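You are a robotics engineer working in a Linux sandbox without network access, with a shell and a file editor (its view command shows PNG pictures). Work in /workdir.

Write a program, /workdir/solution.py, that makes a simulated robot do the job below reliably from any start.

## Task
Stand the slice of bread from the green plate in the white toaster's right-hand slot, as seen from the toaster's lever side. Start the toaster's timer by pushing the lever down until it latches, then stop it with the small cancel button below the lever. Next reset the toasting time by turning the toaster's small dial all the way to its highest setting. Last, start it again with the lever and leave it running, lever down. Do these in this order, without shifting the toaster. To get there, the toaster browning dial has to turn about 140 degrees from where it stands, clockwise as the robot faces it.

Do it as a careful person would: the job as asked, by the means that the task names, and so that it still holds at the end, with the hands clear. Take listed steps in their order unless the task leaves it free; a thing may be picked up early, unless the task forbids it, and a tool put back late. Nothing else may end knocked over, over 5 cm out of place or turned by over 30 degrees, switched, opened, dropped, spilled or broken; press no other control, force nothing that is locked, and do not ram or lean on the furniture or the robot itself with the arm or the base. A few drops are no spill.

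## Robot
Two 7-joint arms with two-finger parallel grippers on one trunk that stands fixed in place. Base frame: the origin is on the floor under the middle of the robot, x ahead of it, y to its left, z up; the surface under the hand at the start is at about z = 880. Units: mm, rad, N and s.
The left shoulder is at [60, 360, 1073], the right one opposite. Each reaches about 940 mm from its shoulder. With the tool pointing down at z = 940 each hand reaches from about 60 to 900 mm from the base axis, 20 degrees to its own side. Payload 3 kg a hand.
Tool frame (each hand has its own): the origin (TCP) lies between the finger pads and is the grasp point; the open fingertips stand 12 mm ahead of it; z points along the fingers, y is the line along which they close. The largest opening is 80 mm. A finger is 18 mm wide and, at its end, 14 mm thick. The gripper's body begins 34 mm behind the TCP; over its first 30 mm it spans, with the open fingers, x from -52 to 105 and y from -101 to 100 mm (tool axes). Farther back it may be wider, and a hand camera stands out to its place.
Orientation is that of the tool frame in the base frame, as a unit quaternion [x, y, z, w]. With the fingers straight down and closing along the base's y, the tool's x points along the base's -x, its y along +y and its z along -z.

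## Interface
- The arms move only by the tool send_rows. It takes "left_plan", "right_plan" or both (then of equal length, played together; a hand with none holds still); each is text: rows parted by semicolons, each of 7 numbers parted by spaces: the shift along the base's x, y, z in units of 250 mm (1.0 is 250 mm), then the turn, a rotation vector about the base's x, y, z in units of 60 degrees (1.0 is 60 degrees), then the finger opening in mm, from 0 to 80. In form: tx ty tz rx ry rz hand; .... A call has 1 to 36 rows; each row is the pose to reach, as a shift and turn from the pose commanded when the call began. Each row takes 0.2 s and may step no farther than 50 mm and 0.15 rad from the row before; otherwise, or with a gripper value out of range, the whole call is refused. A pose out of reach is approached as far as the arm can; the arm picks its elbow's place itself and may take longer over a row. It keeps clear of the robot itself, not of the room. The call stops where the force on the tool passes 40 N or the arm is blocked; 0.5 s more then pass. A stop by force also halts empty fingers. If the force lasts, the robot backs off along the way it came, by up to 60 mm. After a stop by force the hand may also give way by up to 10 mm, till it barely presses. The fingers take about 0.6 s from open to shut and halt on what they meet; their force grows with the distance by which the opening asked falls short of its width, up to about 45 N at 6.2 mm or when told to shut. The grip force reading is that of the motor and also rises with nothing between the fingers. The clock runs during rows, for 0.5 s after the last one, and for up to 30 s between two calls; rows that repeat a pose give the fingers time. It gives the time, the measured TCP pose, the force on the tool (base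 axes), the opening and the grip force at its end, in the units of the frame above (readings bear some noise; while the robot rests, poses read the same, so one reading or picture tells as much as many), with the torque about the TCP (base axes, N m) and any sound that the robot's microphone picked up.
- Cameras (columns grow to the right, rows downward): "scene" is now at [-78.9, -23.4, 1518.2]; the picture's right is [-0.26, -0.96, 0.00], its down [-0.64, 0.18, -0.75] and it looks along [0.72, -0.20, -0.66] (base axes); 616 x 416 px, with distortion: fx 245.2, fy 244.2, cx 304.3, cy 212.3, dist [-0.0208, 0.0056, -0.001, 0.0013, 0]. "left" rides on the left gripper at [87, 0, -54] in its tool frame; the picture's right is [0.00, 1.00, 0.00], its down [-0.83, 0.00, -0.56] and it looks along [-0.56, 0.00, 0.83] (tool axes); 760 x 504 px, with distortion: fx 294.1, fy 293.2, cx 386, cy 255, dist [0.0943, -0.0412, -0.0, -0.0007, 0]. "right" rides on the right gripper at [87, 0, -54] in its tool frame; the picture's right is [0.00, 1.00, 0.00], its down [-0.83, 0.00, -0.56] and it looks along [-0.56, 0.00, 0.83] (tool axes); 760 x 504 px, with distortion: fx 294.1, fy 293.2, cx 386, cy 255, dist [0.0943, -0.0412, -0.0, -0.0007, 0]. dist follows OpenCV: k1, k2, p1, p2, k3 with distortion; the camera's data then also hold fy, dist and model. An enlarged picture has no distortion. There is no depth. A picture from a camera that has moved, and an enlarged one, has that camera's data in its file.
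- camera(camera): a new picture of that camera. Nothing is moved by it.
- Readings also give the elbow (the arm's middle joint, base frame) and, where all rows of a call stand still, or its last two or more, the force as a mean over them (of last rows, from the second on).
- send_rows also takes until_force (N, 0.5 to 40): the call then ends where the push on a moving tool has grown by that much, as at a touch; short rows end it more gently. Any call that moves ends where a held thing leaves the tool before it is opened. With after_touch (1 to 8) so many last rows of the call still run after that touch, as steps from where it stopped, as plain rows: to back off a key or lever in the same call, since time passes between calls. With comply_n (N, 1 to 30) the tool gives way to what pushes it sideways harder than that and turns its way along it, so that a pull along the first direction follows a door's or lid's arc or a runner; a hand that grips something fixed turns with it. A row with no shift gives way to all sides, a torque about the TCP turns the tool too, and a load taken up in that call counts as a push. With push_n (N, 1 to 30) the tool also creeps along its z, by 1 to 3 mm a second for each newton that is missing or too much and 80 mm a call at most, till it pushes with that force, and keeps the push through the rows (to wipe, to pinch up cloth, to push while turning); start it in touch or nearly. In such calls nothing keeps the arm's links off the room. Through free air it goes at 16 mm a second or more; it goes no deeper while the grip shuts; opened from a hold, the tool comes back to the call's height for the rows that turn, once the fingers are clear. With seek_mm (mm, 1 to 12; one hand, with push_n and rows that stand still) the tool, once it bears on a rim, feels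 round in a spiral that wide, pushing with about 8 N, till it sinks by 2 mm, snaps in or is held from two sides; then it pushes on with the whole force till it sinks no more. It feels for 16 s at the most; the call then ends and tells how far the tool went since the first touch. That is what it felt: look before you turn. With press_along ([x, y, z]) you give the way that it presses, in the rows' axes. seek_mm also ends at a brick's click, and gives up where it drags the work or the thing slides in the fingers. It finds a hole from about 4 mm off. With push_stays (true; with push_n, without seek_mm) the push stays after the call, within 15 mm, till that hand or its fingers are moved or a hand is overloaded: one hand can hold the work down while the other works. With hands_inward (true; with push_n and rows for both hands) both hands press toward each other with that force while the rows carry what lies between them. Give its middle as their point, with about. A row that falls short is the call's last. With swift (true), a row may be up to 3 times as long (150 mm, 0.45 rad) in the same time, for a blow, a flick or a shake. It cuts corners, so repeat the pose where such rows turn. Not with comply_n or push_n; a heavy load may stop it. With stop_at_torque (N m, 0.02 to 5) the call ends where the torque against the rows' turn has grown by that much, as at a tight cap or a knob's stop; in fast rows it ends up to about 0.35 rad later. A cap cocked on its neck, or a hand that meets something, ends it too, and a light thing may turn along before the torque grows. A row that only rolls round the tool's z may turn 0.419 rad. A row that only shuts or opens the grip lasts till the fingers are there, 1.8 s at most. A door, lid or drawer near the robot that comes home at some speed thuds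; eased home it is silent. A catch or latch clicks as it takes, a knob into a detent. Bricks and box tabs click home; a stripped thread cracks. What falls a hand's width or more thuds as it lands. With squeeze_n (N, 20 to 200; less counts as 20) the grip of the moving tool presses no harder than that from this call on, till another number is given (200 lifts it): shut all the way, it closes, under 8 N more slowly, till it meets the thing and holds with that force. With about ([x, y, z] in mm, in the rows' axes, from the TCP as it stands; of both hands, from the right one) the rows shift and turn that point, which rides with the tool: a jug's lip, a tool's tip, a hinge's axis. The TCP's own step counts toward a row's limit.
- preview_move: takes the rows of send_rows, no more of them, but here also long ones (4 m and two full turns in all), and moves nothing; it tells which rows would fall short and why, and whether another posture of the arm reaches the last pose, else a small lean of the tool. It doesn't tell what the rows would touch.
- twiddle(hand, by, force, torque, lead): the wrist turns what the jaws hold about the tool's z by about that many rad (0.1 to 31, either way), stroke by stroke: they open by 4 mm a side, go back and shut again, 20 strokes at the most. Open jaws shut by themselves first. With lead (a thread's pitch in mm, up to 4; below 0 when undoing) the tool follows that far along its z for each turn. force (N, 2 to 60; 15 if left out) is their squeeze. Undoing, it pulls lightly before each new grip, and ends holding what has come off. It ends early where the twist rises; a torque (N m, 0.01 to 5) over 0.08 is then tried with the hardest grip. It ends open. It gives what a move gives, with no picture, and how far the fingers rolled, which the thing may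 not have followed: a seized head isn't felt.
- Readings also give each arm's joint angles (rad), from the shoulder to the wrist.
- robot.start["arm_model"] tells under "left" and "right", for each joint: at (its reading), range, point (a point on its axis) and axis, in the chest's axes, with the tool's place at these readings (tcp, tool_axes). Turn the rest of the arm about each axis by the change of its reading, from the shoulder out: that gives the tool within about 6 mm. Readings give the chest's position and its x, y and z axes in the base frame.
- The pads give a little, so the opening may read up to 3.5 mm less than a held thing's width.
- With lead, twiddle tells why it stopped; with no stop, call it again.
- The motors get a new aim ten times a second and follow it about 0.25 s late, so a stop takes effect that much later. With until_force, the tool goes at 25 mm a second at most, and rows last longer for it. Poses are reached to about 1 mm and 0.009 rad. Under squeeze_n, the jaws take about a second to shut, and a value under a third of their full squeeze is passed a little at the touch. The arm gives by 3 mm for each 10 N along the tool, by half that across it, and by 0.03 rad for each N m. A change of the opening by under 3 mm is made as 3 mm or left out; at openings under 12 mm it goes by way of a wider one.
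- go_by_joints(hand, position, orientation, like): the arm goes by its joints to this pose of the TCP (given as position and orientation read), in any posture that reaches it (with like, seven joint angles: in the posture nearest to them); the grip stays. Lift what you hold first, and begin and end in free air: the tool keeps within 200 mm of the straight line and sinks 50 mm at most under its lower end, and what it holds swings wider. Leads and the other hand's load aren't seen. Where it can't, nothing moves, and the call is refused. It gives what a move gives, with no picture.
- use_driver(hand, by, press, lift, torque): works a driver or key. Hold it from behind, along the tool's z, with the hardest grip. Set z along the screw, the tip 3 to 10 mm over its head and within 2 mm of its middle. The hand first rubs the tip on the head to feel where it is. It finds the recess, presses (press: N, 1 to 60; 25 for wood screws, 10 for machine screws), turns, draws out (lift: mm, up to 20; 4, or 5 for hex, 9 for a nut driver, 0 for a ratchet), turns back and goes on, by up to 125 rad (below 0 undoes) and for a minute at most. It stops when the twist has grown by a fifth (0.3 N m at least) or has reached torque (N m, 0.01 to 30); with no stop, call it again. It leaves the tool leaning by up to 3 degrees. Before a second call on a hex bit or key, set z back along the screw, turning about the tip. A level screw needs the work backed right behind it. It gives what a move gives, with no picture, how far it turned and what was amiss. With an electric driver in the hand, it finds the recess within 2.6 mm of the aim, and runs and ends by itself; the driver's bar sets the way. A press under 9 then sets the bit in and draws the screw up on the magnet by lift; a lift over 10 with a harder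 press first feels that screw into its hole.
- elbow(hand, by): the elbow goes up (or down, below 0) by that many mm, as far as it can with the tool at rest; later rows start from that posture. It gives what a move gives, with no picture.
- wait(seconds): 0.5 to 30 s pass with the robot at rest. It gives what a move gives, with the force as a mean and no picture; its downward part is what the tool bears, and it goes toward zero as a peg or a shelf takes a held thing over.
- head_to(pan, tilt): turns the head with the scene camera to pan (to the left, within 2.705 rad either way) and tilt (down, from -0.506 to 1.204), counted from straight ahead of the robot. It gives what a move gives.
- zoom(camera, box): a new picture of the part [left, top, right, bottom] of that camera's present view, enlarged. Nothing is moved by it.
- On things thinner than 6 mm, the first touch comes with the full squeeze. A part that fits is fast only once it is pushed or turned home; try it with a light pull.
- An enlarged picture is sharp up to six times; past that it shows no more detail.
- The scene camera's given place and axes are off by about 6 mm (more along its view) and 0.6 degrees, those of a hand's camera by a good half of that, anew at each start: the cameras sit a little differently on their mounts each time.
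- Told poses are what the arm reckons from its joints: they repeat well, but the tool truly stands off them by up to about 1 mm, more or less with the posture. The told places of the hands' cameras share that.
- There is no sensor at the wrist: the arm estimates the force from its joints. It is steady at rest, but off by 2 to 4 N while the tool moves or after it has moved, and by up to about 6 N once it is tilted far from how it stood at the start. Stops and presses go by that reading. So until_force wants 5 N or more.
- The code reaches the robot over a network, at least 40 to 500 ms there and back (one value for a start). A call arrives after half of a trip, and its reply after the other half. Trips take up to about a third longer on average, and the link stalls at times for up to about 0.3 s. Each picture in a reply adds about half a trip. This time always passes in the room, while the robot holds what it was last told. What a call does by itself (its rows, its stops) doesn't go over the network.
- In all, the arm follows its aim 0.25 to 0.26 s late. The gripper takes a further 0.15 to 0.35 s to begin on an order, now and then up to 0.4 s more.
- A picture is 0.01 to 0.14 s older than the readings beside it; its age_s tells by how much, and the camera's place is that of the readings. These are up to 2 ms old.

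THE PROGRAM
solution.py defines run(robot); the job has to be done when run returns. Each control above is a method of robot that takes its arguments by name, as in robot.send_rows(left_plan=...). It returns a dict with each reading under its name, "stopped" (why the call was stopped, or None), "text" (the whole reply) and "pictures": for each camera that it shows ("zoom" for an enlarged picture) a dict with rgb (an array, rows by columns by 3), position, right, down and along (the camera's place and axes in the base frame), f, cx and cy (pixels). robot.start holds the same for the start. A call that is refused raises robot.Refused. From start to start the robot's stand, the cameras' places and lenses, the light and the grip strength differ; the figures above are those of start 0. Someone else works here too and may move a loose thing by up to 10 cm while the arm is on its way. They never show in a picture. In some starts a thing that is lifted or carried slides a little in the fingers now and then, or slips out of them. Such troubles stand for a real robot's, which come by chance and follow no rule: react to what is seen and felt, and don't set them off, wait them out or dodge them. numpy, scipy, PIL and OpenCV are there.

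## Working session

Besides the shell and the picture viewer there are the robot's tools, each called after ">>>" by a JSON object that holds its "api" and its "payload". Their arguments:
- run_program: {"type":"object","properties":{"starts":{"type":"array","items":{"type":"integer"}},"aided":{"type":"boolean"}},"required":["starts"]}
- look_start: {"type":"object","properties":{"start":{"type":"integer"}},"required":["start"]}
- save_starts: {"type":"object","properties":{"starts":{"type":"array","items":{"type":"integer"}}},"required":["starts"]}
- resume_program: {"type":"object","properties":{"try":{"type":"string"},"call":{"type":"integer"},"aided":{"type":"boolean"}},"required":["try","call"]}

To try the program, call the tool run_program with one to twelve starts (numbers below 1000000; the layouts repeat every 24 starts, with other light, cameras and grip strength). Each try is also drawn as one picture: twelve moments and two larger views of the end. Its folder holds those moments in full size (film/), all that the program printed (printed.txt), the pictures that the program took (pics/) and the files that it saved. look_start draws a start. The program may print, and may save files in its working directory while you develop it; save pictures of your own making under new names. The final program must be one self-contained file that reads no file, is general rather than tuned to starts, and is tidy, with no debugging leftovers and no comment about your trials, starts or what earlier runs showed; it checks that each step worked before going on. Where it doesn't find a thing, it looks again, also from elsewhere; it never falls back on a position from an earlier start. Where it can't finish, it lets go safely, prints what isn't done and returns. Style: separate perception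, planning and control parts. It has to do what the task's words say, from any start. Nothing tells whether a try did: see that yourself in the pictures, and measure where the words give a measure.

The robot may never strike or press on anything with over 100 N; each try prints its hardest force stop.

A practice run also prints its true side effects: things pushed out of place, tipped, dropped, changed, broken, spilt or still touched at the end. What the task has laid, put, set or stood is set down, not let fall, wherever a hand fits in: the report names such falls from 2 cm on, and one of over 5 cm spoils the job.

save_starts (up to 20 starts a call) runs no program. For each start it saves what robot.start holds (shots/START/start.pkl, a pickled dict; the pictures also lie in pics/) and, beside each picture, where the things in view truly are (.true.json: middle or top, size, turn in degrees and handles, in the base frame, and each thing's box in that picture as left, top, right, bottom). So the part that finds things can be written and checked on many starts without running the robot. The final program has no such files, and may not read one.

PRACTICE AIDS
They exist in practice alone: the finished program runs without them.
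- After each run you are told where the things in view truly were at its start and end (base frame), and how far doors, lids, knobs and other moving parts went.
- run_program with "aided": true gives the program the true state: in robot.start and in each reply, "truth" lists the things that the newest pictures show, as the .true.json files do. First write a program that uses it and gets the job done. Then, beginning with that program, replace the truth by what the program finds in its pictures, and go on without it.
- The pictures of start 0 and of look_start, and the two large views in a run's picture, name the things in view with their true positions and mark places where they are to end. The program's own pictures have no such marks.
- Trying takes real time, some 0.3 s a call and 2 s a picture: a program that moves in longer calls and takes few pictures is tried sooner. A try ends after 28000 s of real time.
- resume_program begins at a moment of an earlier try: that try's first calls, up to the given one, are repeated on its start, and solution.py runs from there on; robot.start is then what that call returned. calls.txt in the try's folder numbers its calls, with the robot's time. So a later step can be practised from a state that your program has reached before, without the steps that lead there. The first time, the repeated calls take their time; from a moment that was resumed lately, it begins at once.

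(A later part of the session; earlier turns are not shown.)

```bash
cd /workdir; cat > dev/base.py <<'EOF'
import numpy as np, cv2, pickle, math
from scipy.spatial.transform import Rotation as Rot, Slerp
np.set_printoptions(precision=1, suppress=True, linewidth=200)
def unit(v):
    v=np.asarray(v,float); return v/np.linalg.norm(v)
def frame(z,y):
    z=unit(z); y=np.asarray(y,float); y=unit(y-z*(y@z)); return Rot.from_matrix(np.c_[np.cross(y,z),y,z])
def rv(axis,deg): return Rot.from_rotvec(unit(axis)*np.radians(deg))
DOWN=frame([0,0,-1],[0,1,0])
X,Y,Z=np.eye(3)
class Bot:
    def __init__(s,robot):
        s.r=robot; s.last=robot.start; s.n=0
        s.grip={h:min(80.,float(s.last[h+'_grip_width'])) for h in('left','right')}
        s.cmd={h:s.pose(h) for h in('left','right')}
    def pose(s,h):
        return np.array(s.last[h+'_position'],float),Rot.from_quat(s.last[h+'_orientation'])
    def say(s,h,tag=''):
        L=s.last; p,R=s.pose(h)
        extra=[l for l in L['text'].split('\n') if not l.startswith(('left_','right_','time','chest','head'))]
        print(tag,h,'t',L['time'],'p',p,'cmd',s.cmd[h][0],'rerr %.1f'%np.degrees((R*s.cmd[h][1].inv()).magnitude()),'F',L[h+'_wrist_force'],'T',L[h+'_wrist_torque'],'w',L[h+'_grip_width'],L[h+'_grasp_force'],'stop',L['stopped'],extra)
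    def path(s,h,way,step=40,turn=.12,hold=0,tag='',**kw):
        p0,R0=s.cmd[h]; rows=[]; p,R,g=p0,R0,s.grip[h]
        for w in way:
            q=p if w[0] is None else np.asarray(w[0],float); S=R if w[1] is None else w[1]
            g2=w[2] if len(w)>2 and w[2] is not None else g
            d=(S*R.inv()).as_rotvec()
            n=max(1,int(np.ceil(max(np.linalg.norm(q-p)/step,np.linalg.norm(d)/turn))))
            for i in range(1,n+1): rows.append((p+(q-p)*i/n,Rot.from_rotvec(d*i/n)*R,g2))
            p,R,g=q,S,g2
        rows+= [rows[-1]]*hold
        for k in range(0,len(rows),36):
            p0,R0=s.cmd[h]; ch=rows[k:k+36]
            txt=';'.join(' '.join('%.5f'%v for v in [*((a-p0)/250),*((b*R0.inv()).as_rotvec()/np.radians(60)),c]) for a,b,c in ch)
            s.last=s.r.send_rows(**{h+'_plan':txt},**kw)
            s.cmd[h]=ch[-1][:2]; s.grip[h]=ch[-1][2]
            s.say(h,tag)
            if s.last['stopped']:
                s.cmd[h]=s.pose(h); break
        return s.last
    def move(s,h,p=None,R=None,g=None,**kw): return s.path(h,[(p,R,g)],**kw)
    def joints(s,h,p,R,like=None):
        kw={} if like is None else {'like':list(like)}
        s.last=s.r.go_by_joints(hand=h,position=[float(v) for v in p],orientation=[float(v) for v in R.as_quat()],**kw)
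        s.cmd[h]=(np.asarray(p,float),R); s.say(h,'joints'); print(s.last[h+'_joint angles'])
    def save(s,name,pic):
        pickle.dump({'pic':pic,'read':{k:v for k,v in s.last.items() if k!='pictures'}},open(name+'.pkl','wb'))
        cv2.imwrite(name+'.png',pic['rgb'][...,::-1])
    def cam(s,c,name=None):
        pic=s.r.camera(camera=c)['pictures'][c]
        if name: s.save(name,pic)
        return pic
    def zoom(s,c,box,name=None):
        pic=s.r.zoom(camera=c,box=[int(round(b)) for b in box])['pictures']['zoom']
        if name: s.save(name,pic)
        return pic
def project(pic,P):
    d=np.atleast_2d(P)-np.asarray(pic['position'])
    z=d@np.asarray(pic['along']); x=d@np.asarray(pic['right'])/z; y=d@np.asarray(pic['down'])/z
    if pic.get('dist') is not None:
        k1,k2,p1,p2,k3=pic['dist']; r=x*x+y*y; f=1+k1*r+k2*r*r+k3*r**3
        x,y=x*f+2*p1*x*y+p2*(r+2*x*x),y*f+p1*(r+2*y*y)+2*p2*x*y
    return np.c_[pic['cx']+pic['f']*x,pic['cy']+pic.get('fy',pic['f'])*y]
def rays(pic,uv):
    uv=np.atleast_2d(np.asarray(uv,float))
    K=np.array([[pic['f'],0,pic['cx']],[0,pic.get('fy',pic['f']),pic['cy']],[0,0,1]])
    n=cv2.undistortPoints(uv[:,None],K,np.asarray(pic.get('dist',np.zeros(5)),float))[:,0]
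    d=n[:,:1]*np.asarray(pic['right'])+n[:,1:]*np.asarray(pic['down'])+np.asarray(pic['along'])
    return d/np.linalg.norm(d,axis=1)[:,None]
def onplane(pic,uv,ax,val):
    d=rays(pic,uv); o=np.asarray(pic['position']); return o+d*((val-o[ax])/d[:,ax])[:,None]
def boxat(pic,P,half):
    u,v=project(pic,P)[0]; H,W=pic['rgb'].shape[:2]
    return [max(0,u-half),max(0,v-half),min(W,u+half),min(H,v+half)]
EOF
cat > dev/e1.py <<'EOF'
def run(robot):
    b=Bot(robot)
    print(robot.start.get('truth'))
    sc=robot.start['pictures']['scene']
    b.zoom('scene',boxat(sc,[750,60,980],50),'z_toaster')
    b.zoom('scene',boxat(sc,b.pose('right')[0]+[0,0,50],55),'z_hand')
    r=b.move('right',[800,50,1200],DOWN)
    print(r['text'],list(r),list(r['pictures']))
    b.cam('right','top')
    b.move('right',[620,40,1150],DOWN)
    b.move('right',[590,50,1010],rv(Y,-30)*DOWN)
    p=b.cam('right','front')
    b.zoom('right',boxat(p,[717,60,918],80),'z_front')
    b.zoom('right',boxat(p,[717,60,1000],120),'z_front2')
    b.move('right',[560,-110,1060],DOWN)
    b.cam('right','plate')
    b.move('right',[380,-110,1060],DOWN)
    b.move('right',[380,-110,990],rv(Y,-40)*DOWN)
    p=b.cam('right','plate_side')
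    b.zoom('right',boxat(p,[565,-110,900],170),'z_plate_side')
EOF
cat dev/base.py dev/e1.py > solution.py
```

```text
(no output)
```

>>> {"api": "run_program", "payload": {"starts": [0]}}

```text
start 0: the program ran to its end; ended at 13 s after 15 calls; force stops 0; side effects: none; picture: runs/003_start0/film.png
truly, at the start (base frame, mm): slice of bread middle [566.0, -109.0, 898.0]; toaster lever middle [821.0, 60.0, 1006.0], slid to -0.0 (shut 0.0, open 76.0); toaster cancel button middle [715.0, 90.0, 918.0], slid to -0.0 (shut 0.0, open 2.0); toaster browning dial middle [712.0, 30.0, 918.0], turned to 100.0 degrees (shut 0.0, open 250.0); little oven temperature dial middle [683.0, 269.0, 1072.0], turned to -0.0 degrees (shut 0.0, open 270.0); little oven timer dial middle [683.0, 269.0, 974.0], turned to 0.0 degrees (shut 0.0, open 270.0); milk feeding bottle middle [680.0, -300.0, 939.0], turned -90.0 degrees; painted plate middle [565.0, -110.0, 892.0], turned 90.0 degrees; yoghurt milk glass middle [725.0, -219.0, 911.0], turned 90.0 degrees; lamb cube middle [570.0, -388.0, 902.0], turned 110.0 degrees; little oven door middle [697.0, 489.0, 1023.0], turned to -0.0 degrees (shut 0.0, open 88.0); yoghurt maker cover middle [890.0, -210.0, 994.0], turned -90.0 degrees; lamb cube middle [530.0, -410.0, 902.0], turned 130.0 degrees; yoghurt maker button middle [791.0, -210.0, 896.0], slid to -0.0 (shut 0.0, open 3.0); painted plate middle [555.0, -410.0, 892.0], turned 90.0 degrees; lamb cube middle [570.0, -432.0, 902.0], turned 90.0 degrees
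truly, at the end (base frame, mm): slice of bread middle [566.0, -109.0, 898.0]; toaster lever middle [821.0, 60.0, 1006.0], slid to -0.0 (shut 0.0, open 76.0); toaster cancel button middle [715.0, 90.0, 918.0], slid to -0.0 (shut 0.0, open 2.0); toaster browning dial middle [712.0, 30.0, 918.0], turned to 100.0 degrees (shut 0.0, open 250.0); little oven temperature dial middle [683.0, 269.0, 1072.0], turned to -0.0 degrees (shut 0.0, open 270.0); painted plate middle [565.0, -110.0, 892.0], turned 90.0 degrees; little oven timer dial middle [683.0, 269.0, 974.0], turned to 0.0 degrees (shut 0.0, open 270.0); lamb cube middle [530.0, -410.0, 902.0], turned 130.0 degrees; lamb cube middle [570.0, -388.0, 902.0], turned 110.0 degrees; painted plate middle [555.0, -410.0, 892.0], turned 90.0 degrees; lamb cube middle [570.0, -432.0, 902.0], turned 90.0 degrees; little oven door middle [697.0, 489.0, 1023.0], turned to -0.0 degrees (shut 0.0, open 88.0); milk feeding bottle middle [680.0, -300.0, 939.0], turned -90.0 degrees; mincer crank middle [402.0, -630.0, 938.0], turned to -0.0 degrees (shut 0.0, open 360.0)
truly, parts that move: toaster lever slides from 0 (shut) to 76 (open) mm: -0 at the start, -0 to -0 on the way, -0 at the end; toaster cancel button slides from 0 (shut) to 2 (open) mm: -0 at the start, -0 to -0 on the way, -0 at the end; toaster browning dial turns from 0 (shut) to 250 (open) degrees: 100 at the start, 100 to 100 on the way, 100 at the end; little oven temperature dial turns from 0 (shut) to 270 (open) degrees: -0 at the start, -0 to -0 on the way, -0 at the end; little oven timer dial turns from 0 (shut) to 270 (open) degrees: 0 at the start, 0 to 0 on the way, 0 at the end; little oven door turns from 0 (shut) to 88 (open) degrees: -0 at the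 start, -0 to -0 on the way, -0 at the end; yoghurt maker button slides from 0 (shut) to 3 (open) mm: -0 at the start, -0 to -0 on the way, -0 at the end; clove drawer slides from 0 (shut) to 105 (open) mm: -0 at the start, -0 to -0 on the way, -0 at the end
t_torque: [-0.13, -0.03, 0.04]
left_grip_width: 80.0
left_grasp_force: 0.0
left_joint angles: [0.131, -0.426, 0.126, 2.112, 0.052, 1.452, 0.241]
left_elbow: [2.8, 357.0, 1395.0]
right_position: [706.5, -48.9, 1214.1]
right_orientation: [-0.001, 1.0, 0.0, 0.0]
right_wrist_force: [0.4, 0.8, -0.5]
right_wrist_torque: [-0.18, 0.32, 0.19]
right_grip_width: 80.0
right_grasp_force: 0.2
right_joint angles: [0.398, 0.794, 0.154, 0.501, -0.113, 1.85, 0.473]
right_elbow: [316.0, -239.1, 1236.1]
right hand out of reach, approached as far as the arm can: row 6 (row 6: the arm is stretched; short by 25.0 mm and 0.0 rad)
right joints allow a turn about the tool's z of: [1.571, -4.189]
chest position: [0.1, -0.1, 1072.9]
chest axes: [[1.0, 0.0001, 0.0], [-0.0001, 1.0, 0.0], [0.0, 0.0, 1.0]]
head pan, tilt: [-0.267, 0.724] ['stopped', 'text', 'time', 'left_position', 'left_orientation', 'left_wrist_force', 'left_wrist_torque', 'left_grip_width', 'left_grasp_force', 'left_joint angles', 'left_elbow', 'right_position', 'right_orientation', 'right_wrist_force', 'right_wrist_torque', 'right_grip_width', 'right_grasp_force', 'right_joint angles', 'right_elbow', 'right hand out of reach, approached as far as the arm can', "right joints allow a turn about the tool's z of", 'chest position', 'chest axes', 'head pan, tilt', 'pictures'] []
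 right t 5.0 p [ 525.6  -59.4 1164.8] cmd [ 620.   40. 1150.] rerr 0.2 F [-0.6, 0.6, 0.5] T [0.0, 0.03, 0.06] w 80.0 0.1 stop None ["right joints allow a turn about the tool's z of: [1.396, -4.189]"]
 right t 6.7 p [ 496.5  -49.  1025. ] cmd [ 590.   50. 1010.] rerr 0.1 F [1.2, 1.0, -0.2] T [0.01, 0.24, 0.33] w 80.0 0.0 stop None ["right joints allow a turn about the tool's z of: [0.873, -4.887]"]
 right t 9.1 p [ 466.1 -208.3 1074.6] cmd [ 560. -110. 1060.] rerr 0.3 F [-1.2, 1.0, -0.9] T [-0.13, -0.02, -0.01] w 80.0 0.1 stop None ["right joints allow a turn about the tool's z of: [2.443, -4.189]"]
 right t 11.0 p [ 286.8 -209.  1074.3] cmd [ 380. -110. 1060.] rerr 0.3 F [1.3, 0.3, -1.1] T [0.18, 0.03, 0.03] w 80.0 0.0 stop None ["right joints allow a turn about the tool's z of: [2.443, -5.236]"]
 right t 12.7 p [ 287.4 -208.4 1037.1] cmd [ 380. -110.  990.] rerr 18.4 F [0.4, -0.2, -0.8] T [0.01, 0.09, 0.37] w 80.0 0.0 stop None ['right hand out of reach, approached as far as the arm can: row 4 (row 4: joint 2, 4 at its end (1 is at the shoulder); short by 9.0 mm and 0.087 rad)', "right joints allow a turn about the tool's z of: [2.094, -3.491]"]
```

```bash
cd /workdir; ls runs/003_start0 runs/003_start0/*/; cat runs/003_start0/calls.txt | cut -c1-200; head -c 1500 runs/003_start0/printed.txt; python3 -c "
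import cv2
for n in ['z_toaster','z_hand','z_front','top']: print(cv2.imread(f'runs/003_start0/{n}.png').shape)"
```

```text
runs/003_start0:
calls.txt
film
film.png
front.pkl
front.png
pics
plate.pkl
plate.png
plate_side.pkl
plate_side.png
printed.txt
solution.py
top.pkl
top.png
z_front.pkl
z_front.png
z_front2.pkl
z_front2.png
z_hand.pkl
z_hand.png
z_plate_side.pkl
z_plate_side.png
z_toaster.pkl
z_toaster.png

runs/003_start0/film/:
00_0s.png
01_0s.png
02_5s.png
03_5s.png
04_5s.png
05_5s.png
06_11s.png
07_11s.png
08_11s.png
09_11s.png
10_13s.png
11_13s.png

runs/003_start0/pics/:
000_left.json
000_left.png
000_right.json
000_right.png
000_scene.json
000_scene.png
001_zoom.json
001_zoom.png
002_zoom.json
002_zoom.png
004_right.json
004_right.png
008_right.json
008_right.png
009_zoom.json
009_zoom.png
010_zoom.json
010_zoom.png
012_right.json
012_right.png
016_right.json
016_right.png
017_zoom.json
017_zoom.png
1 0.1 s zoom
2 0.4 s zoom
3 2.6 s send_rows
4 2.7 s camera
5 5.0 s send_rows
6 6.7 s send_rows
7 6.8 s camera
8 7.0 s zoom
9 7.3 s zoom
10 9.1 s send_rows
11 9.3 s camera
12 11.0 s send_rows
13 12.7 s send_rows
14 12.8 s camera
15 13.1 s zoom
None
 right t 2.6 p [ 706.5  -48.9 1214.1] cmd [ 800.   50. 1200.] rerr 0.1 F [0.4, 0.8, -0.5] T [-0.18, 0.32, 0.19] w 80.0 0.2 stop None ['right hand out of reach, approached as far as the arm can: row 6 (row 6: the arm is stretched; short by 25.0 mm and 0.0 rad)', "right joints allow a turn about the tool's z of: [1.571, -4.189]"]
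time: 2.6
left_position: [467.4, 239.8, 1224.4]
left_orientation: [-0.001, 1.0, 0.0, 0.001]
left_wrist_force: [0.1, -0.3, -1.9]
left_wrist_torque: [-0.13, -0.03, 0.04]
left_grip_width: 80.0
left_grasp_force: 0.0
left_joint angles: [0.131, -0.426, 0.126, 2.112, 0.052, 1.452, 0.241]
left_elbow: [2.8, 357.0, 1395.0]
right_position: [706.5, -48.9, 1214.1]
right_orientation: [-0.001, 1.0, 0.0, 0.0]
right_wrist_force: [0.4, 0.8, -0.5]
right_wrist_torque: [-0.18, 0.32, 0.19]
right_grip_width: 80.0
right_grasp_force: 0.2
right_joint angles: [0.398, 0.794, 0.154, 0.501, -0.113, 1.85, 0.473]
right_elbow: [316.0, -239.1, 1236.1]
right hand out of reach, approached as far as the arm can: row 6 (row 6: the arm is stretched; short by 25.0 mm and 0.0 rad)
right joints allow a turn about the tool's z of: [1.571, -4.189]
chest position: [0.1, -0.1, 1072.9]
chest axes: [[1.0, 0.0001, 0.0], [-0.0001, 1.0, 0.0], [0.0, 0.0, 1.0]]
head pan, tilt: [-0.267, 0.724] ['stopped', 'text', 'time', 'left_position', 'left_orientation', 'left_wrist_force', 'left_wrist_torque', 'left_grip_width', 'left_grasp_force', 'left_joint angles', 'left_elbow', 'right_position', 'right_orien(417, 616, 3)
(417, 616, 3)
(505, 760, 3)
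(504, 760, 3)
```

```bash
cd /workdir; cat > dev/mont.py <<'EOF'
import sys,cv2,numpy as np
out=sys.argv[1]; cols=int(sys.argv[2]); w=int(sys.argv[3]); fs=sys.argv[4:]
ims=[]
for f in fs:
    im=cv2.imread(f)
    if im is None: im=np.zeros((100,150,3),np.uint8)
    im=cv2.resize(im,(w,int(im.shape[0]*w/im.shape[1])),interpolation=cv2.INTER_AREA)
    cv2.putText(im,'/'.join(f.split('/')[-2:])[-34:],(3,12),0,.42,(0,255,255),1); ims.append(im)
h=max(i.shape[0] for i in ims); rows=(len(ims)+cols-1)//cols
W=np.zeros((h*rows,w*cols,3),np.uint8)
for k,im in enumerate(ims): W[k//cols*h:k//cols*h+im.shape[0],k%cols*w:k%cols*w+w]=im
cv2.imwrite(out,W)
EOF
d=runs/003_start0; python3 dev/mont.py v/a.png 2 616 $d/z_toaster.png $d/z_hand.png $d/z_front.png $d/z_plate_side.png
```

```text
(no output)
```

View /workdir/v/a.png

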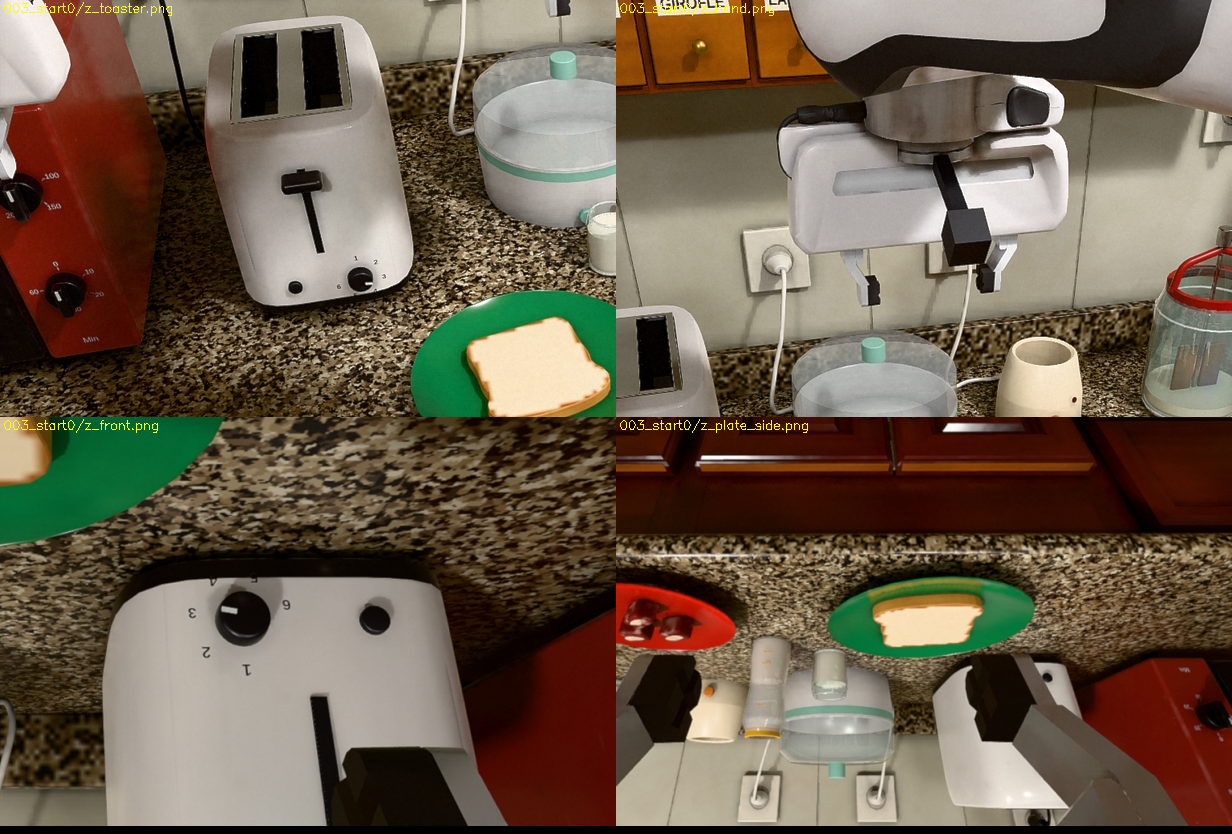

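```bash
cd /workdir; cat > dev/kin.py <<'EOF'
import numpy as np
from scipy.spatial.transform import Rotation as Rot
class Kin:
    def __init__(s,start,h):
        m=start['arm_model'][h]; s.at=np.array(m['at']); s.lim=np.array(m['range'])
        c=np.array(start['chest position']); A=np.array(start['chest axes']).T
        s.pt=np.array(m['point'])@A.T+c; s.ax=np.array(m['axis'])@A.T; s.ax/=np.linalg.norm(s.ax,axis=1)[:,None]
        s.tcp=A@np.array(m['tcp'])+c; s.R=Rot.from_matrix(A@np.array(m['tool_axes']).T).as_matrix()
    def fk(s,q):
        R=np.eye(3); t=np.zeros(3); P=[];A=[]
        for i in range(7):
            P.append(R@s.pt[i]+t); A.append(R@s.ax[i])
            x,y,z=s.ax[i]; K=np.array([[0,-z,y],[z,0,-x],[-y,x,0]]); a=q[i]-s.at[i]
            r=np.eye(3)+np.sin(a)*K+(1-np.cos(a))*K@K
            t=t+R@(s.pt[i]-r@s.pt[i]); R=R@r
        return R@s.tcp+t,R@s.R,np.array(P),np.array(A)
    def ik(s,p,R,q0,it=80,bias=0.0):
        q=np.array(q0,float); mid=s.lim.mean(1); half=np.ptp(s.lim,axis=1)/2; Rm=R.as_matrix()
        for k in range(it):
            t,r,P,A=s.fk(q)
            e=np.r_[(p-t)/300,Rot.from_matrix(Rm@r.T).as_rotvec()]
            J=np.r_[np.cross(A,t-P).T/300,A.T]
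            Ji=J.T@np.linalg.inv(J@J.T+1e-4*np.eye(6))
            dq=Ji@e
            if bias and k<it-10: dq+=(np.eye(7)-Ji@J)@(-bias*((q-mid)/half)**5)
            elif np.abs(e).max()<1e-4: break
            q=np.clip(q+dq*min(1,.3/max(np.abs(dq).max(),1e-9)),s.lim[:,0],s.lim[:,1])
        return q,np.abs(e).max()
    def margin(s,q): return min((q-s.lim[:,0]).min(),(s.lim[:,1]-q).min())
    def sols(s,p,R,n=20,seed=0):
        rng=np.random.default_rng(seed); out=[]
        for k in range(n):
            q0=s.at if k==0 else rng.uniform(s.lim[:,0],s.lim[:,1])
            q,e=s.ik(np.array(p,float),R,q0,bias=.5)
            if e<2e-3 and not any(np.abs(q-o).max()<.4 for o in out): out.append(q)
        return out
EOF
cat > dev/t1.py <<'EOF'
import sys; sys.path.insert(0,'dev')
from base import *; from kin import *
np.set_printoptions(precision=2)
s=pickle.load(open('shots/0/start.pkl','rb'))
K={h:Kin(s,h) for h in('left','right')}
def show(tag,h,p,R):
    print(tag,h,p)
    for q in K[h].sols(p,R,12):
        P=K[h].fk(q)[2]; print('   ',q,'m %.2f'%K[h].margin(q),'elbow',P[3].round(),'wrist',P[4].round())
for h in('left','right'):
    for yaw in ([-10,-30] if h=='left' else [0,25]):
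        for sg in (1,-1):
            show(f'pick yaw{yaw} y{sg}',h,[390,-110,920],frame(rv(Z,yaw).apply([1,0,.15]),[0,0,sg]))
    show('insert camdown',h,[790,35,1100],rv(Y,-45)*DOWN)
    show('insert camup',h,[790,35,1100],rv(Y,-45)*DOWN*rv(Z,180))
    show('dial',h,[700,30,920],rv(Y,-40)*DOWN)
EOF
python3 dev/t1.py
```

```text
pick yaw-10 y1 left [390, -110, 920]
    [-0.72 -1.13  1.98  2.27 -1.54  0.73  1.45] m 0.60 elbow [-115.  105. 1178.] wrist [177. -62. 976.]
    [ 1.09  0.51  0.19  2.32 -2.11  1.64  1.25] m 0.71 elbow [ 150.  153. 1310.] wrist [181. -45. 972.]
    [-0.19  1.67  1.16  2.4   2.7   2.11  0.14] m 0.05 elbow [ 380.  346. 1007.] wrist [202.  12. 902.]
pick yaw-10 y-1 left [390, -110, 920]
    [ 1.37  0.5  -0.09  2.31 -2.03  1.54 -1.85] m 0.73 elbow [ 111.  141. 1310.] wrist [180. -49. 973.]
    [-0.73 -1.12  1.98  2.27 -1.55  0.74 -1.69] m 0.61 elbow [-113.  105. 1181.] wrist [177. -62. 976.]
    [-0.17  1.63  1.15  2.4   2.76  2.12 -2.96] m 0.10 elbow [ 382.  340. 1022.] wrist [201.  11. 905.]
pick yaw-30 y1 left [390, -110, 920]
    [ 1.29  0.43 -0.11  2.46 -2.48  1.49  1.45] m 0.39 elbow [ 126.  165. 1327.] wrist [207.   8. 976.]
    [-0.39  1.52  1.13  2.5   2.68  1.66  0.29] m 0.18 elbow [ 382.  411. 1052.] wrist [252.  67. 914.]
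pick yaw-30 y-1 left [390, -110, 920]
    [ 1.71  0.49 -0.5   2.44 -2.38  1.38 -1.58] m 0.48 elbow [  70.  143. 1317.] wrist [202.  -1. 976.]
    [-0.71 -1.13  1.98  2.36 -2.11  0.81 -1.17] m 0.60 elbow [-117.  107. 1178.] wrist [185. -31. 969.]
    [-0.36  1.47  1.13  2.5   2.72  1.69 -2.81] m 0.14 elbow [ 384.  403. 1069.] wrist [251.  67. 917.]
insert camdown left [790, 35, 1100]
    [ 0.62  0.51 -0.23  1.56 -0.54  0.42  0.88] m 1.00 elbow [ 253.  246. 1310.] wrist [ 604.  103. 1206.]
    [ 0.02  0.56  0.53  1.5  -1.07  0.62  1.13] m 0.95 elbow [ 288.  313. 1302.] wrist [ 617.  115. 1220.]
    [ 1.15  0.7  -0.89  1.57  0.3   0.38  0.35] m 0.96 elbow [ 217.  164. 1282.] wrist [ 585.   66. 1188.]
insert camup left [790, 35, 1100]
    [-0.22  0.69  0.9   1.48 -1.33  0.77 -1.95] m 1.03 elbow [ 310.  349. 1283.] wrist [ 621.  117. 1224.]
    [ 2.71 -1.08 -1.7   1.48 -1.79  1.13 -1.94] m 0.15 elbow [ 352.  403. 1212.] wrist [ 621.  117. 1224.]
    [ 0.6   0.51 -0.21  1.55 -0.55  0.43 -2.26] m 1.00 elbow [ 254.  248. 1310.] wrist [ 604.  103. 1207.]
dial left [700, 30, 920]
    [ 1.12  0.68 -0.68  1.95 -0.12  0.05  0.8 ] m 0.63 elbow [ 216.  160. 1278.] wrist [ 520.   93. 1039.]
    [-0.19  0.72  0.79  1.81 -1.62  0.65  1.62] m 0.45 elbow [ 319.  351. 1272.] wrist [ 570.  118. 1082.]
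    [ 1.3   0.81 -0.81  1.91  0.63  0.1   0.21] m 0.68 elbow [ 188.  118. 1251.] wrist [ 501.   48. 1023.]
pick yaw0 y1 right [390, -110, 920]
    [ 1.49  0.29 -0.32  2.8  -1.96  1.61 -1.59] m 0.24 elbow [ 100. -197. 1353.] wrist [ 172. -112.  976.]
    [-0.58 -1.01  1.94  2.76 -1.64  0.81 -1.43] m 0.27 elbow [-135. -141. 1216.] wrist [172. -98. 976.]
    [ 1.    0.28  0.13  2.81 -2.02  1.73 -1.64] m 0.23 elbow [ 140. -215. 1355.] wrist [ 172. -116.  976.]
    [ 2.36 -1.54 -2.27  2.87  2.42  2.17 -3.  ] m 0.17 elbow [ 330. -539. 1029.] wrist [ 183. -197.  902.]
pick yaw0 y-1 right [390, -110, 920]
    [ 0.56  0.32  0.54  2.82 -2.1   1.84  1.45] m 0.21 elbow [ 179. -236. 1351.] wrist [ 172. -120.  976.]
    [-0.66 -0.85  1.98  2.77 -1.7   0.97  1.69] m 0.27 elbow [ -98. -142. 1258.] wrist [172. -99. 976.]
    [-0.63 -1.67  2.37  2.56  1.88 -0.51 -1.15] m 0.06 elbow [-155. -132.  983.] wrist [ 197. -146.  810.]
    [-0.8   1.56  0.86  2.87  2.4   2.15  0.13] m 0.17 elbow [ 327. -542. 1023.] wrist [ 184. -197.  900.]
pick yaw25 y1 right [390, -110, 920]
    [ 2.18  0.55 -1.02  2.93 -2.35  1.46 -1.18] m 0.10 elbow [   1. -154. 1319.] wrist [ 179. -171.  970.]
    [-0.58 -1.12  2.03  2.87 -2.16  0.99 -0.84] m 0.17 elbow [-151. -134. 1179.] wrist [ 171. -147.  954.]
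    [ 2.01 -1.31 -2.21  2.93  2.36  1.47 -2.74] m 0.10 elbow [ 256. -619. 1105.] wrist [ 234. -272.  923.]
pick yaw25 y-1 right [390, -110, 920]
    [ 1.3   0.23 -0.36  2.98 -2.62  1.73  1.67] m 0.06 elbow [ 128. -225. 1363.] wrist [ 189. -194.  976.]
    [-1.15  1.35  0.93  2.93  2.34  1.44  0.37] m 0.11 elbow [ 250. -625. 1095.] wrist [ 235. -273.  921.]
insert camdown right [790, 35, 1100]
    [ 0.79  0.64 -0.36  1.37 -0.38  0.51  0.85] m 1.09 elbow [ 257. -202. 1280.] wrist [ 603.  -31. 1205.]
    [ 0.18  0.68  0.5   1.31 -1.07  0.73  1.14] m 0.94 elbow [ 303. -274. 1273.] wrist [ 618.  -45. 1220.]
    [ 1.15  0.81 -0.87  1.38  0.27  0.5   0.48] m 0.92 elbow [ 226. -143. 1252.] wrist [ 589.   -6. 1191.]
insert camup right [790, 35, 1100]
    [ 0.27  0.65  0.37  1.32 -0.98  0.69 -2.03] m 1.08 elbow [ 296. -264. 1277.] wrist [ 616.  -44. 1219.]
    [ 0.01  0.77  0.8   1.29 -1.29  0.85 -1.95] m 0.96 elbow [ 321. -298. 1260.] wrist [ 621.  -47. 1223.]
    [-1.85 -1.01  1.97  1.34  0.74  0.6  -2.89] m 0.72 elbow [ 210. -107. 1214.] wrist [ 583.   13. 1186.]
    [ 0.69  0.62 -0.23  1.36 -0.51  0.54 -2.23] m 1.10 elbow [ 264. -214. 1282.] wrist [ 606.  -35. 1208.]
    [ 0.99  0.71 -0.63  1.38 -0.07  0.48 -2.47] m 1.02 elbow [ 241. -173. 1270.] wrist [ 595.  -20. 1198.]
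dial right [700, 30, 920]
    [ 1.2   0.78 -0.71  1.81  0.02  0.16  0.77] m 0.73 elbow [ 206. -131. 1254.] wrist [ 519.  -31. 1038.]
    [ 0.13  0.7   0.51  1.68 -1.42  0.6   1.59] m 0.48 elbow [ 311. -286. 1269.] wrist [ 569.  -58. 1080.]
    [ 1.34  0.89 -0.84  1.78  0.5   0.19  0.42] m 0.77 elbow [ 183. -102. 1230.] wrist [ 506.   -6. 1027.]
```

```bash
cd /workdir; python3 - <<'EOF'
import re
s=open('dev/base.py').read()
s=s.replace("""            if s.last['stopped']:
                s.cmd""","""            if s.last['stopped'] or 'out of reach' in s.last['text']:
                s.cmd""")
s=s.replace("if not l.startswith(('left_','right_','time','chest','head'))]","if not l.startswith(('left_','right_','time','chest','head')) and 'joints allow' not in l]")
open('dev/base.py','w').write(s)
EOF
cat > dev/e2.py <<'EOF'
def run(robot):
    b=Bot(robot)
    b.move('right',[560,-110,1150],DOWN)
    b.move('right',[720,35,1180],rv(Y,-40)*DOWN*rv(Z,0))
    p=b.cam('right','top1'); b.zoom('right',boxat(p,[820,60,1075],130),'z_top1')
    b.move('right',[700,60,1230],rv(Y,-15)*DOWN)
    p=b.cam('right','top2'); b.zoom('right',boxat(p,[820,60,1075],130),'z_top2')
    b.move('right',[620,60,1100],rv(Y,-40)*DOWN)
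    b.move('right',[630,60,990],rv(Y,-40)*DOWN)
    p=b.cam('right','front1'); b.zoom('right',boxat(p,[717,60,918],110),'z_front1')
    b.move('right',[620,-50,1060],rv(Z,40)*rv(Y,-20)*DOWN)
    p=b.cam('right','front2'); b.zoom('right',boxat(p,[717,60,980],170),'z_front2')
    b.move('right',[620,-110,1080],DOWN)
    p=b.cam('right','plate1'); b.zoom('right',boxat(p,[565,-110,900],170),'z_plate1')
    b.move('right',[560,-110,1050],DOWN,g=0)
    b.move('left',[400,150,1150],DOWN)
    R=frame(rv(Z,-30).apply([1,0,0]),[0,0,-1])
    b.joints('left',[370,20,1020],R,like=[1.5,.5,-.3,2.4,-2.2,1.4,-1.7])
    b.move('left',[370,-20,910],R)
    p=b.cam('left','side1'); b.zoom('left',boxat(p,[565,-110,900],200),'z_side1')
    b.move('left',[370,-20,945],R)
    p=b.cam('left','side2'); b.zoom('left',boxat(p,[565,-110,900],200),'z_side2')
    b.move('left',[330,-20,1100],R)
    b.move('right',[560,-110,1050],rv(Z,80)*DOWN,g=0)
    p=b.cam('left','hand1'); b.zoom('left',boxat(p,[560,-110,1110],200),'z_hand1')
    b.move('right',[560,-110,1050],rv(Z,-10)*DOWN,g=0)
    p=b.cam('left','hand2'); b.zoom('left',boxat(p,[560,-110,1110],200),'z_hand2')
EOF
cat dev/base.py dev/e2.py > solution.py
```

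```text
(no output)
```

>>> {"api": "run_program", "payload": {"starts": [0]}}

```text
start 0: the program ran to its end; ended at 36 s after 33 calls; force stops 0; side effects: none; picture: runs/004_start0/film.png
truly, at the start (base frame, mm): slice of bread middle [566.0, -109.0, 898.0]; toaster lever middle [821.0, 60.0, 1006.0], slid to -0.0 (shut 0.0, open 76.0); toaster cancel button middle [715.0, 90.0, 918.0], slid to -0.0 (shut 0.0, open 2.0); toaster browning dial middle [712.0, 30.0, 918.0], turned to 100.0 degrees (shut 0.0, open 250.0); little oven temperature dial middle [683.0, 269.0, 1072.0], turned to -0.0 degrees (shut 0.0, open 270.0); little oven timer dial middle [683.0, 269.0, 974.0], turned to 0.0 degrees (shut 0.0, open 270.0); milk feeding bottle middle [680.0, -300.0, 939.0], turned -90.0 degrees; painted plate middle [565.0, -110.0, 892.0], turned 90.0 degrees; yoghurt milk glass middle [725.0, -219.0, 911.0], turned 90.0 degrees; lamb cube middle [570.0, -388.0, 902.0], turned 110.0 degrees; little oven door middle [697.0, 489.0, 1023.0], turned to -0.0 degrees (shut 0.0, open 88.0); yoghurt maker cover middle [890.0, -210.0, 994.0], turned -90.0 degrees; lamb cube middle [530.0, -410.0, 902.0], turned 130.0 degrees; yoghurt maker button middle [791.0, -210.0, 896.0], slid to -0.0 (shut 0.0, open 3.0); painted plate middle [555.0, -410.0, 892.0], turned 90.0 degrees; lamb cube middle [570.0, -432.0, 902.0], turned 90.0 degrees
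truly, at the end (base frame, mm): slice of bread middle [566.0, -109.0, 898.0]; toaster lever middle [821.0, 60.0, 1006.0], slid to -0.0 (shut 0.0, open 76.0); toaster cancel button middle [715.0, 90.0, 918.0], slid to -0.0 (shut 0.0, open 2.0); toaster browning dial middle [712.0, 30.0, 918.0], turned to 100.0 degrees (shut 0.0, open 250.0); painted plate middle [565.0, -110.0, 892.0], turned 90.0 degrees; yoghurt milk glass middle [725.0, -219.0, 911.0], turned 90.0 degrees; milk feeding bottle middle [680.0, -300.0, 939.0], turned -90.0 degrees; yoghurt maker button middle [791.0, -210.0, 896.0], slid to -0.0 (shut 0.0, open 3.0); lamb cube middle [570.0, -388.0, 902.0], turned 110.0 degrees; lamb cube middle [530.0, -410.0, 902.0], turned 130.0 degrees; painted plate middle [555.0, -410.0, 892.0], turned 90.0 degrees; yoghurt maker cover middle [890.0, -210.0, 994.0], turned -90.0 degrees; toaster middle [852.0, 60.0, 975.0], turned -90.0 degrees; lamb cube middle [570.0, -432.0, 902.0], turned 90.0 degrees; yoghurt maker middle [890.0, -210.0, 918.0], turned -90.0 degrees; little oven temperature dial middle [683.0, 269.0, 1072.0], turned to -0.0 degrees (shut 0.0, open 270.0)
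truly, parts that move: toaster lever slides from 0 (shut) to 76 (open) mm: -0 at the start, -0 to -0 on the way, -0 at the end; toaster cancel button slides from 0 (shut) to 2 (open) mm: -0 at the start, -0 to -0 on the way, -0 at the end; toaster browning dial turns from 0 (shut) to 250 (open) degrees: 100 at the start, 100 to 100 on the way, 100 at the end; little oven temperature dial turns from 0 (shut) to 270 (open) degrees: -0 at the start, -0 to -0 on the way, -0 at the end; little oven timer dial turns from 0 (shut) to 270 (open) degrees: 0 at the start, 0 to 0 on the way, 0 at the end; little oven door turns from 0 (shut) to 88 (open) degrees: -0 at the start, -0 to -0 on the way, -0 at the end; yoghurt maker button slides from 0 (shut) to 3 (open) mm: -0 at the start, -0 to -0 on the way, -0 at the end; saffron drawer slides from 0 (shut) to 105 (open) mm: -0 at the start, -0 to -0 on the way, -0 at the end
 right t 1.2 p [ 560.1 -109.7 1149.6] cmd [ 560. -110. 1150.] rerr 0.1 F [0.7, -0.7, 0.6] T [0.12, 0.01, 0.13] w 80.0 0.2 stop None []
 right t 3.9 p [ 719.8   34.1 1180.4] cmd [ 720.   35. 1180.] rerr 0.1 F [0.7, 2.0, -1.3] T [-0.03, 0.21, 0.05] w 80.0 0.1 stop None []
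 right t 6.1 p [ 700.2   59.6 1229.6] cmd [ 700.   60. 1230.] rerr 0.3 F [0.2, -0.7, -0.6] T [0.08, 0.08, 0.31] w 80.0 0.0 stop None []
 right t 9.3 p [ 620.1   59.1 1100.5] cmd [ 620.   60. 1100.] rerr 0.2 F [0.1, 0.8, -0.1] T [0.04, 0.12, 0.16] w 80.0 0.1 stop None []
 right t 10.5 p [629.8  60.6 990. ] cmd [630.  60. 990.] rerr 0.3 F [0.3, 1.8, 0.1] T [-0.13, 0.09, 0.21] w 80.0 0.0 stop None []
 right t 13.0 p [ 620.2  -50.  1060.3] cmd [ 620.  -50. 1060.] rerr 0.1 F [-1.0, 1.1, -1.4] T [0.02, 0.04, 0.17] w 80.0 0.0 stop None []
 right t 15.7 p [ 620.6 -110.6 1079.9] cmd [ 620. -110. 1080.] rerr 0.3 F [-0.3, 2.3, -1.6] T [-0.26, 0.09, -0.01] w 80.0 0.1 stop None []
 right t 17.4 p [ 560.9 -111.  1050.6] cmd [ 560. -110. 1050.] rerr 0.3 F [2.3, 0.0, -0.9] T [0.0, 0.29, -0.02] w 0.0 23.1 stop None []
 left t 18.8 p [ 400.   150.1 1150.3] cmd [ 400.  150. 1150.] rerr 0.3 F [0.1, -0.1, -0.9] T [0.06, 0.25, 0.18] w 80.0 0.1 stop None []
joints left t 24.1 p [ 370.2   20.2 1020.1] cmd [ 370.   20. 1020.] rerr 0.3 F [-1.2, 1.7, -2.8] T [-0.4, 0.13, 0.13] w 80.0 0.1 stop None []
[1.011, -0.258, -0.019, 2.885, -2.616, 1.114, -1.826]
 left t 25.4 p [369.6 -20.5 910. ] cmd [370. -20. 910.] rerr 0.1 F [-0.4, 0.8, -2.1] T [-0.56, 0.04, 0.25] w 80.0 0.2 stop None []
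 left t 26.8 p [370.2 -19.4 944.9] cmd [370. -20. 945.] rerr 0.2 F [-0.3, 0.2, -4.6] T [-0.48, -0.07, 0.05] w 80.0 0.1 stop None []
 left t 28.9 p [ 330.2  -20.2 1100.9] cmd [ 330.  -20. 1100.] rerr 0.2 F [-0.9, -0.1, -3.8] T [-0.49, -0.05, 0.13] w 80.0 0.0 stop None []
 right t 31.9 p [ 560.7 -110.5 1050. ] cmd [ 560. -110. 1050.] rerr 0.1 F [0.0, 0.2, -0.1] T [-0.02, 0.11, 0.12] w 0.0 22.6 stop None []
 right t 35.8 p [ 560.7 -110.6 1050. ] cmd [ 560. -110. 1050.] rerr 0.3 F [-0.8, 0.6, -1.0] T [-0.06, 0.08, 0.1] w 0.0 23.2 stop None []
```

```bash
cd /workdir; d=runs/004_start0; python3 dev/mont.py v/a.png 2 760 $d/z_top2.png $d/z_front1.png $d/z_plate1.png $d/z_side1.png $d/z_hand1.png $d/z_front2.png
```

```text
(no output)
```

View /workdir/v/a.png

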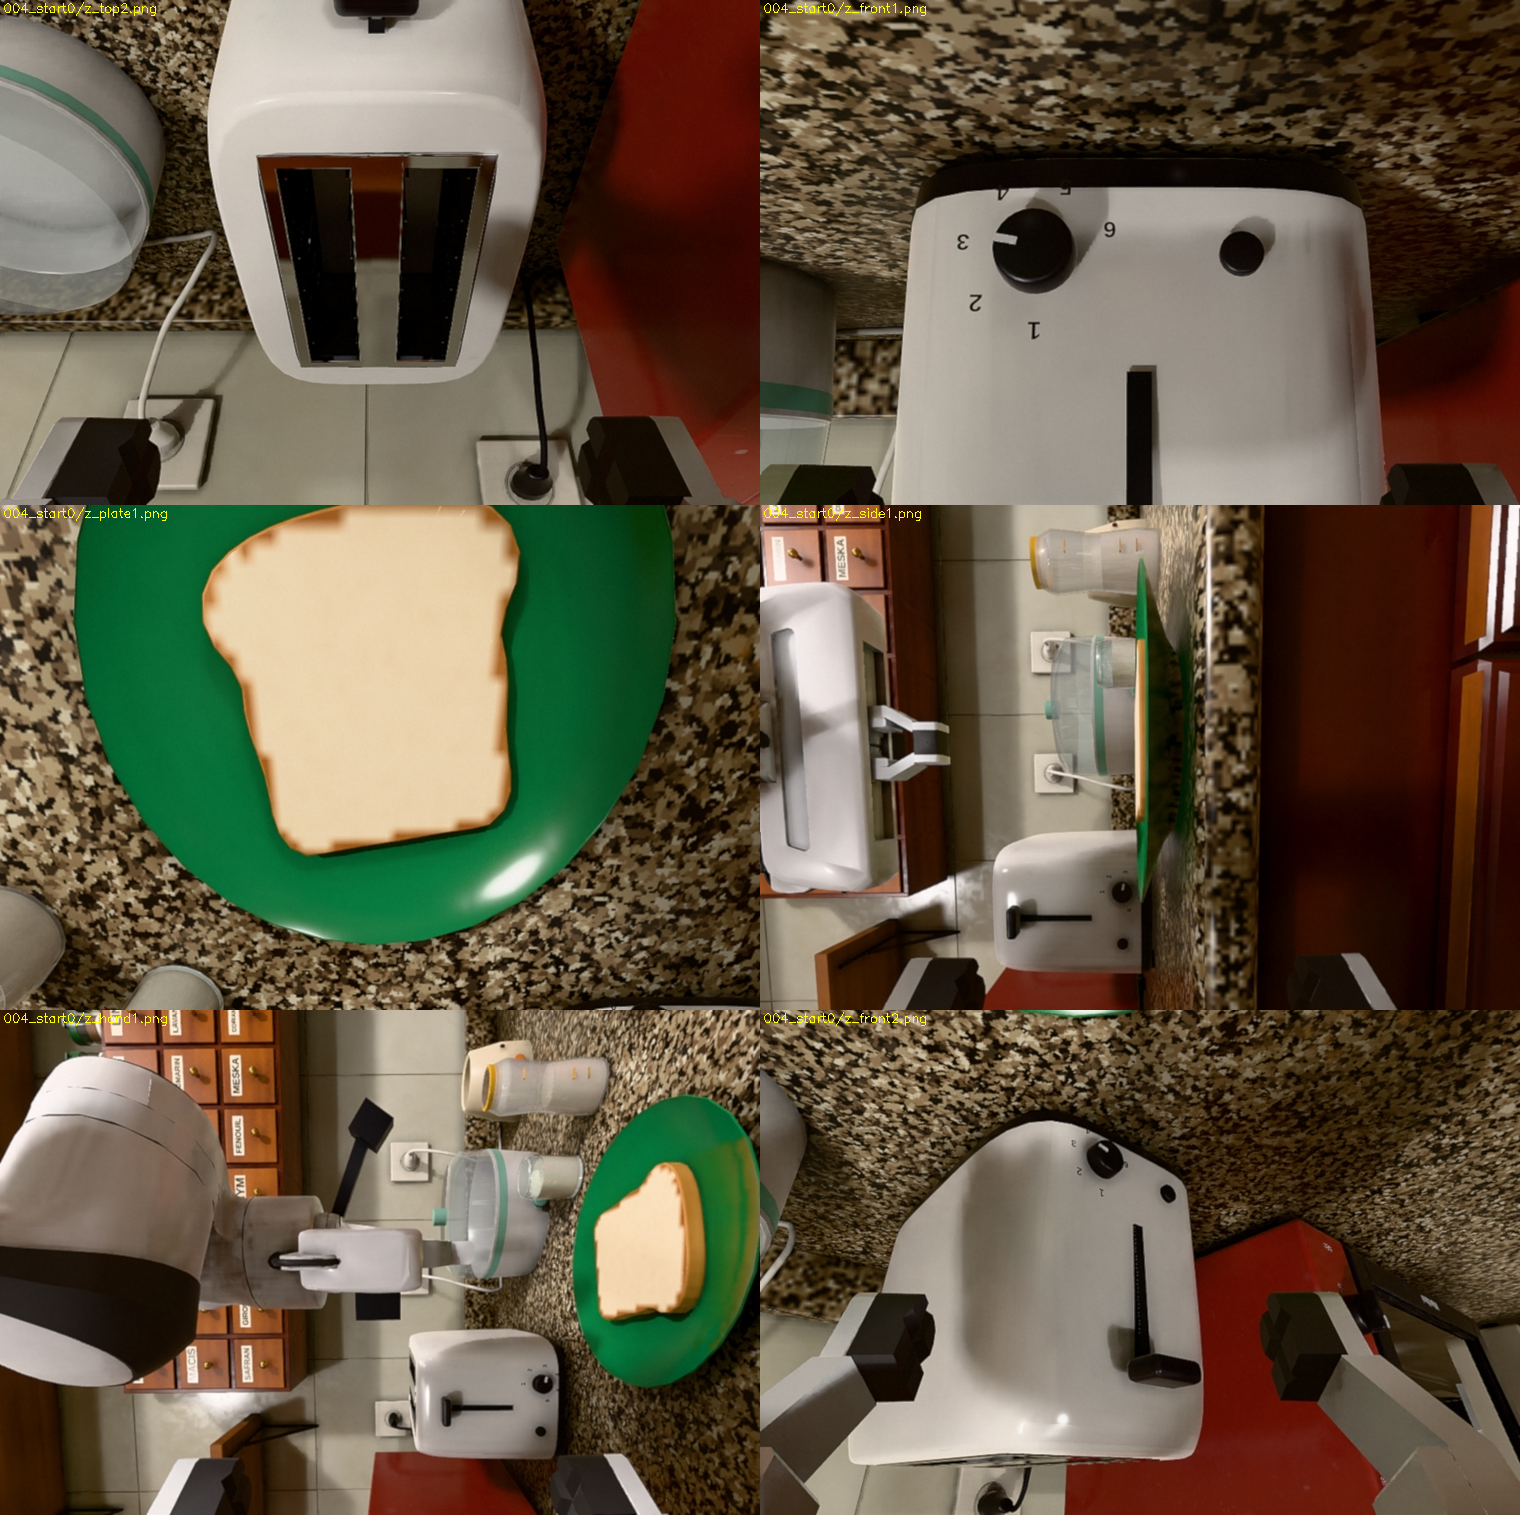

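```bash
cd /workdir; cat > dev/t2.py <<'EOF'
import sys; sys.path.insert(0,'dev')
from base import *
def L(n,d='runs/004_start0'): return pickle.load(open(f'{d}/{n}.pkl','rb'))
def tri(*obs):
    A=np.zeros((3,3));b=np.zeros(3)
    for pic,uv in obs:
        d=rays(pic,uv)[0]; M=np.eye(3)-np.outer(d,d); A+=M; b+=M@pic['position']
    return np.linalg.solve(A,b)
def rect(pic,o,u,v,w,h,sc):
    jj,ii=np.meshgrid(np.arange(int(w*sc))/sc,np.arange(int(h*sc))/sc)
    P=np.asarray(o,float)+jj[...,None]*np.asarray(u,float)+ii[...,None]*np.asarray(v,float)
    uv=project(pic,P.reshape(-1,3)).reshape(*jj.shape,2).astype(np.float32)
    return cv2.remap(pic['rgb'],uv[...,0],uv[...,1],cv2.INTER_LINEAR)
def grid(im,sc,x0,dx,y0,dy,st=20):
    im=im.copy()
    for k in range(0,int(im.shape[1]/sc),st): cv2.line(im,(int(k*sc),0),(int(k*sc),im.shape[0]),(0,255,255),1); cv2.putText(im,str(int(x0+dx*k)),(int(k*sc)+1,10),0,.35,(255,255,0))
    for k in range(0,int(im.shape[0]/sc),st): cv2.line(im,(0,int(k*sc)),(im.shape[1],int(k*sc)),(0,255,255),1); cv2.putText(im,str(int(y0+dy*k)),(1,int(k*sc)+10),0,.35,(255,255,0))
    return im
if __name__=='__main__':
    h=L('z_hand1'); p=np.array(h['read']['right_position']); R=Rot.from_quat(h['read']['right_orientation'])
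    print({k:v for k,v in h['pic'].items() if k!='rgb'})
    print('cam in tool',R.inv().apply(h['pic']['position']-p))
    a=grid(rect(h['pic'],p+R.apply([-80,0,-160]),R.apply(X),R.apply(Z),200,180,3),3,-80,1,-160,1)
    h=L('z_hand2'); p=np.array(h['read']['right_position']); R=Rot.from_quat(h['read']['right_orientation'])
    b=grid(rect(h['pic'],p+R.apply([0,-120,-160]),R.apply(Y),R.apply(Z),240,180,3),3,-120,1,-160,1)
    t=L('z_top2')['pic']; t1=L('z_top1')['pic']
    c=grid(rect(t,[980,160,1070],-Y,-X,200,300,2),2,160,-1,980,-1)
    d=grid(rect(t1,[980,160,1070],-Y,-X,200,300,2),2,160,-1,980,-1)
    e=grid(rect(L('front1')['pic'],[717,160,1080],-Y,-Z,200,230,2.6),2.6,160,-1,1080,-1)
    W=np.zeros((1140,1320,3),np.uint8); W[:540,:600]=a; W[:540,600:]=b; W[540:,:400]=c; W[540:,400:800]=d; W[540:540+e.shape[0],800:800+e.shape[1]]=e
    cv2.imwrite('v/a.png',W[...,::-1])
EOF
python3 dev/t2.py
```

```text
{'position': array([ 240.8,  -69.2, 1100.3]), 'right': array([-0., -0., -1.]), 'down': array([-0.1,  1. , -0. ]), 'along': array([ 1. ,  0.1, -0. ]), 'f': 388.9, 'cx': 391.8, 'cy': 323.4, 'age_s': 0.044}
cam in tool [ 14.8 322.1 -50.8]
```

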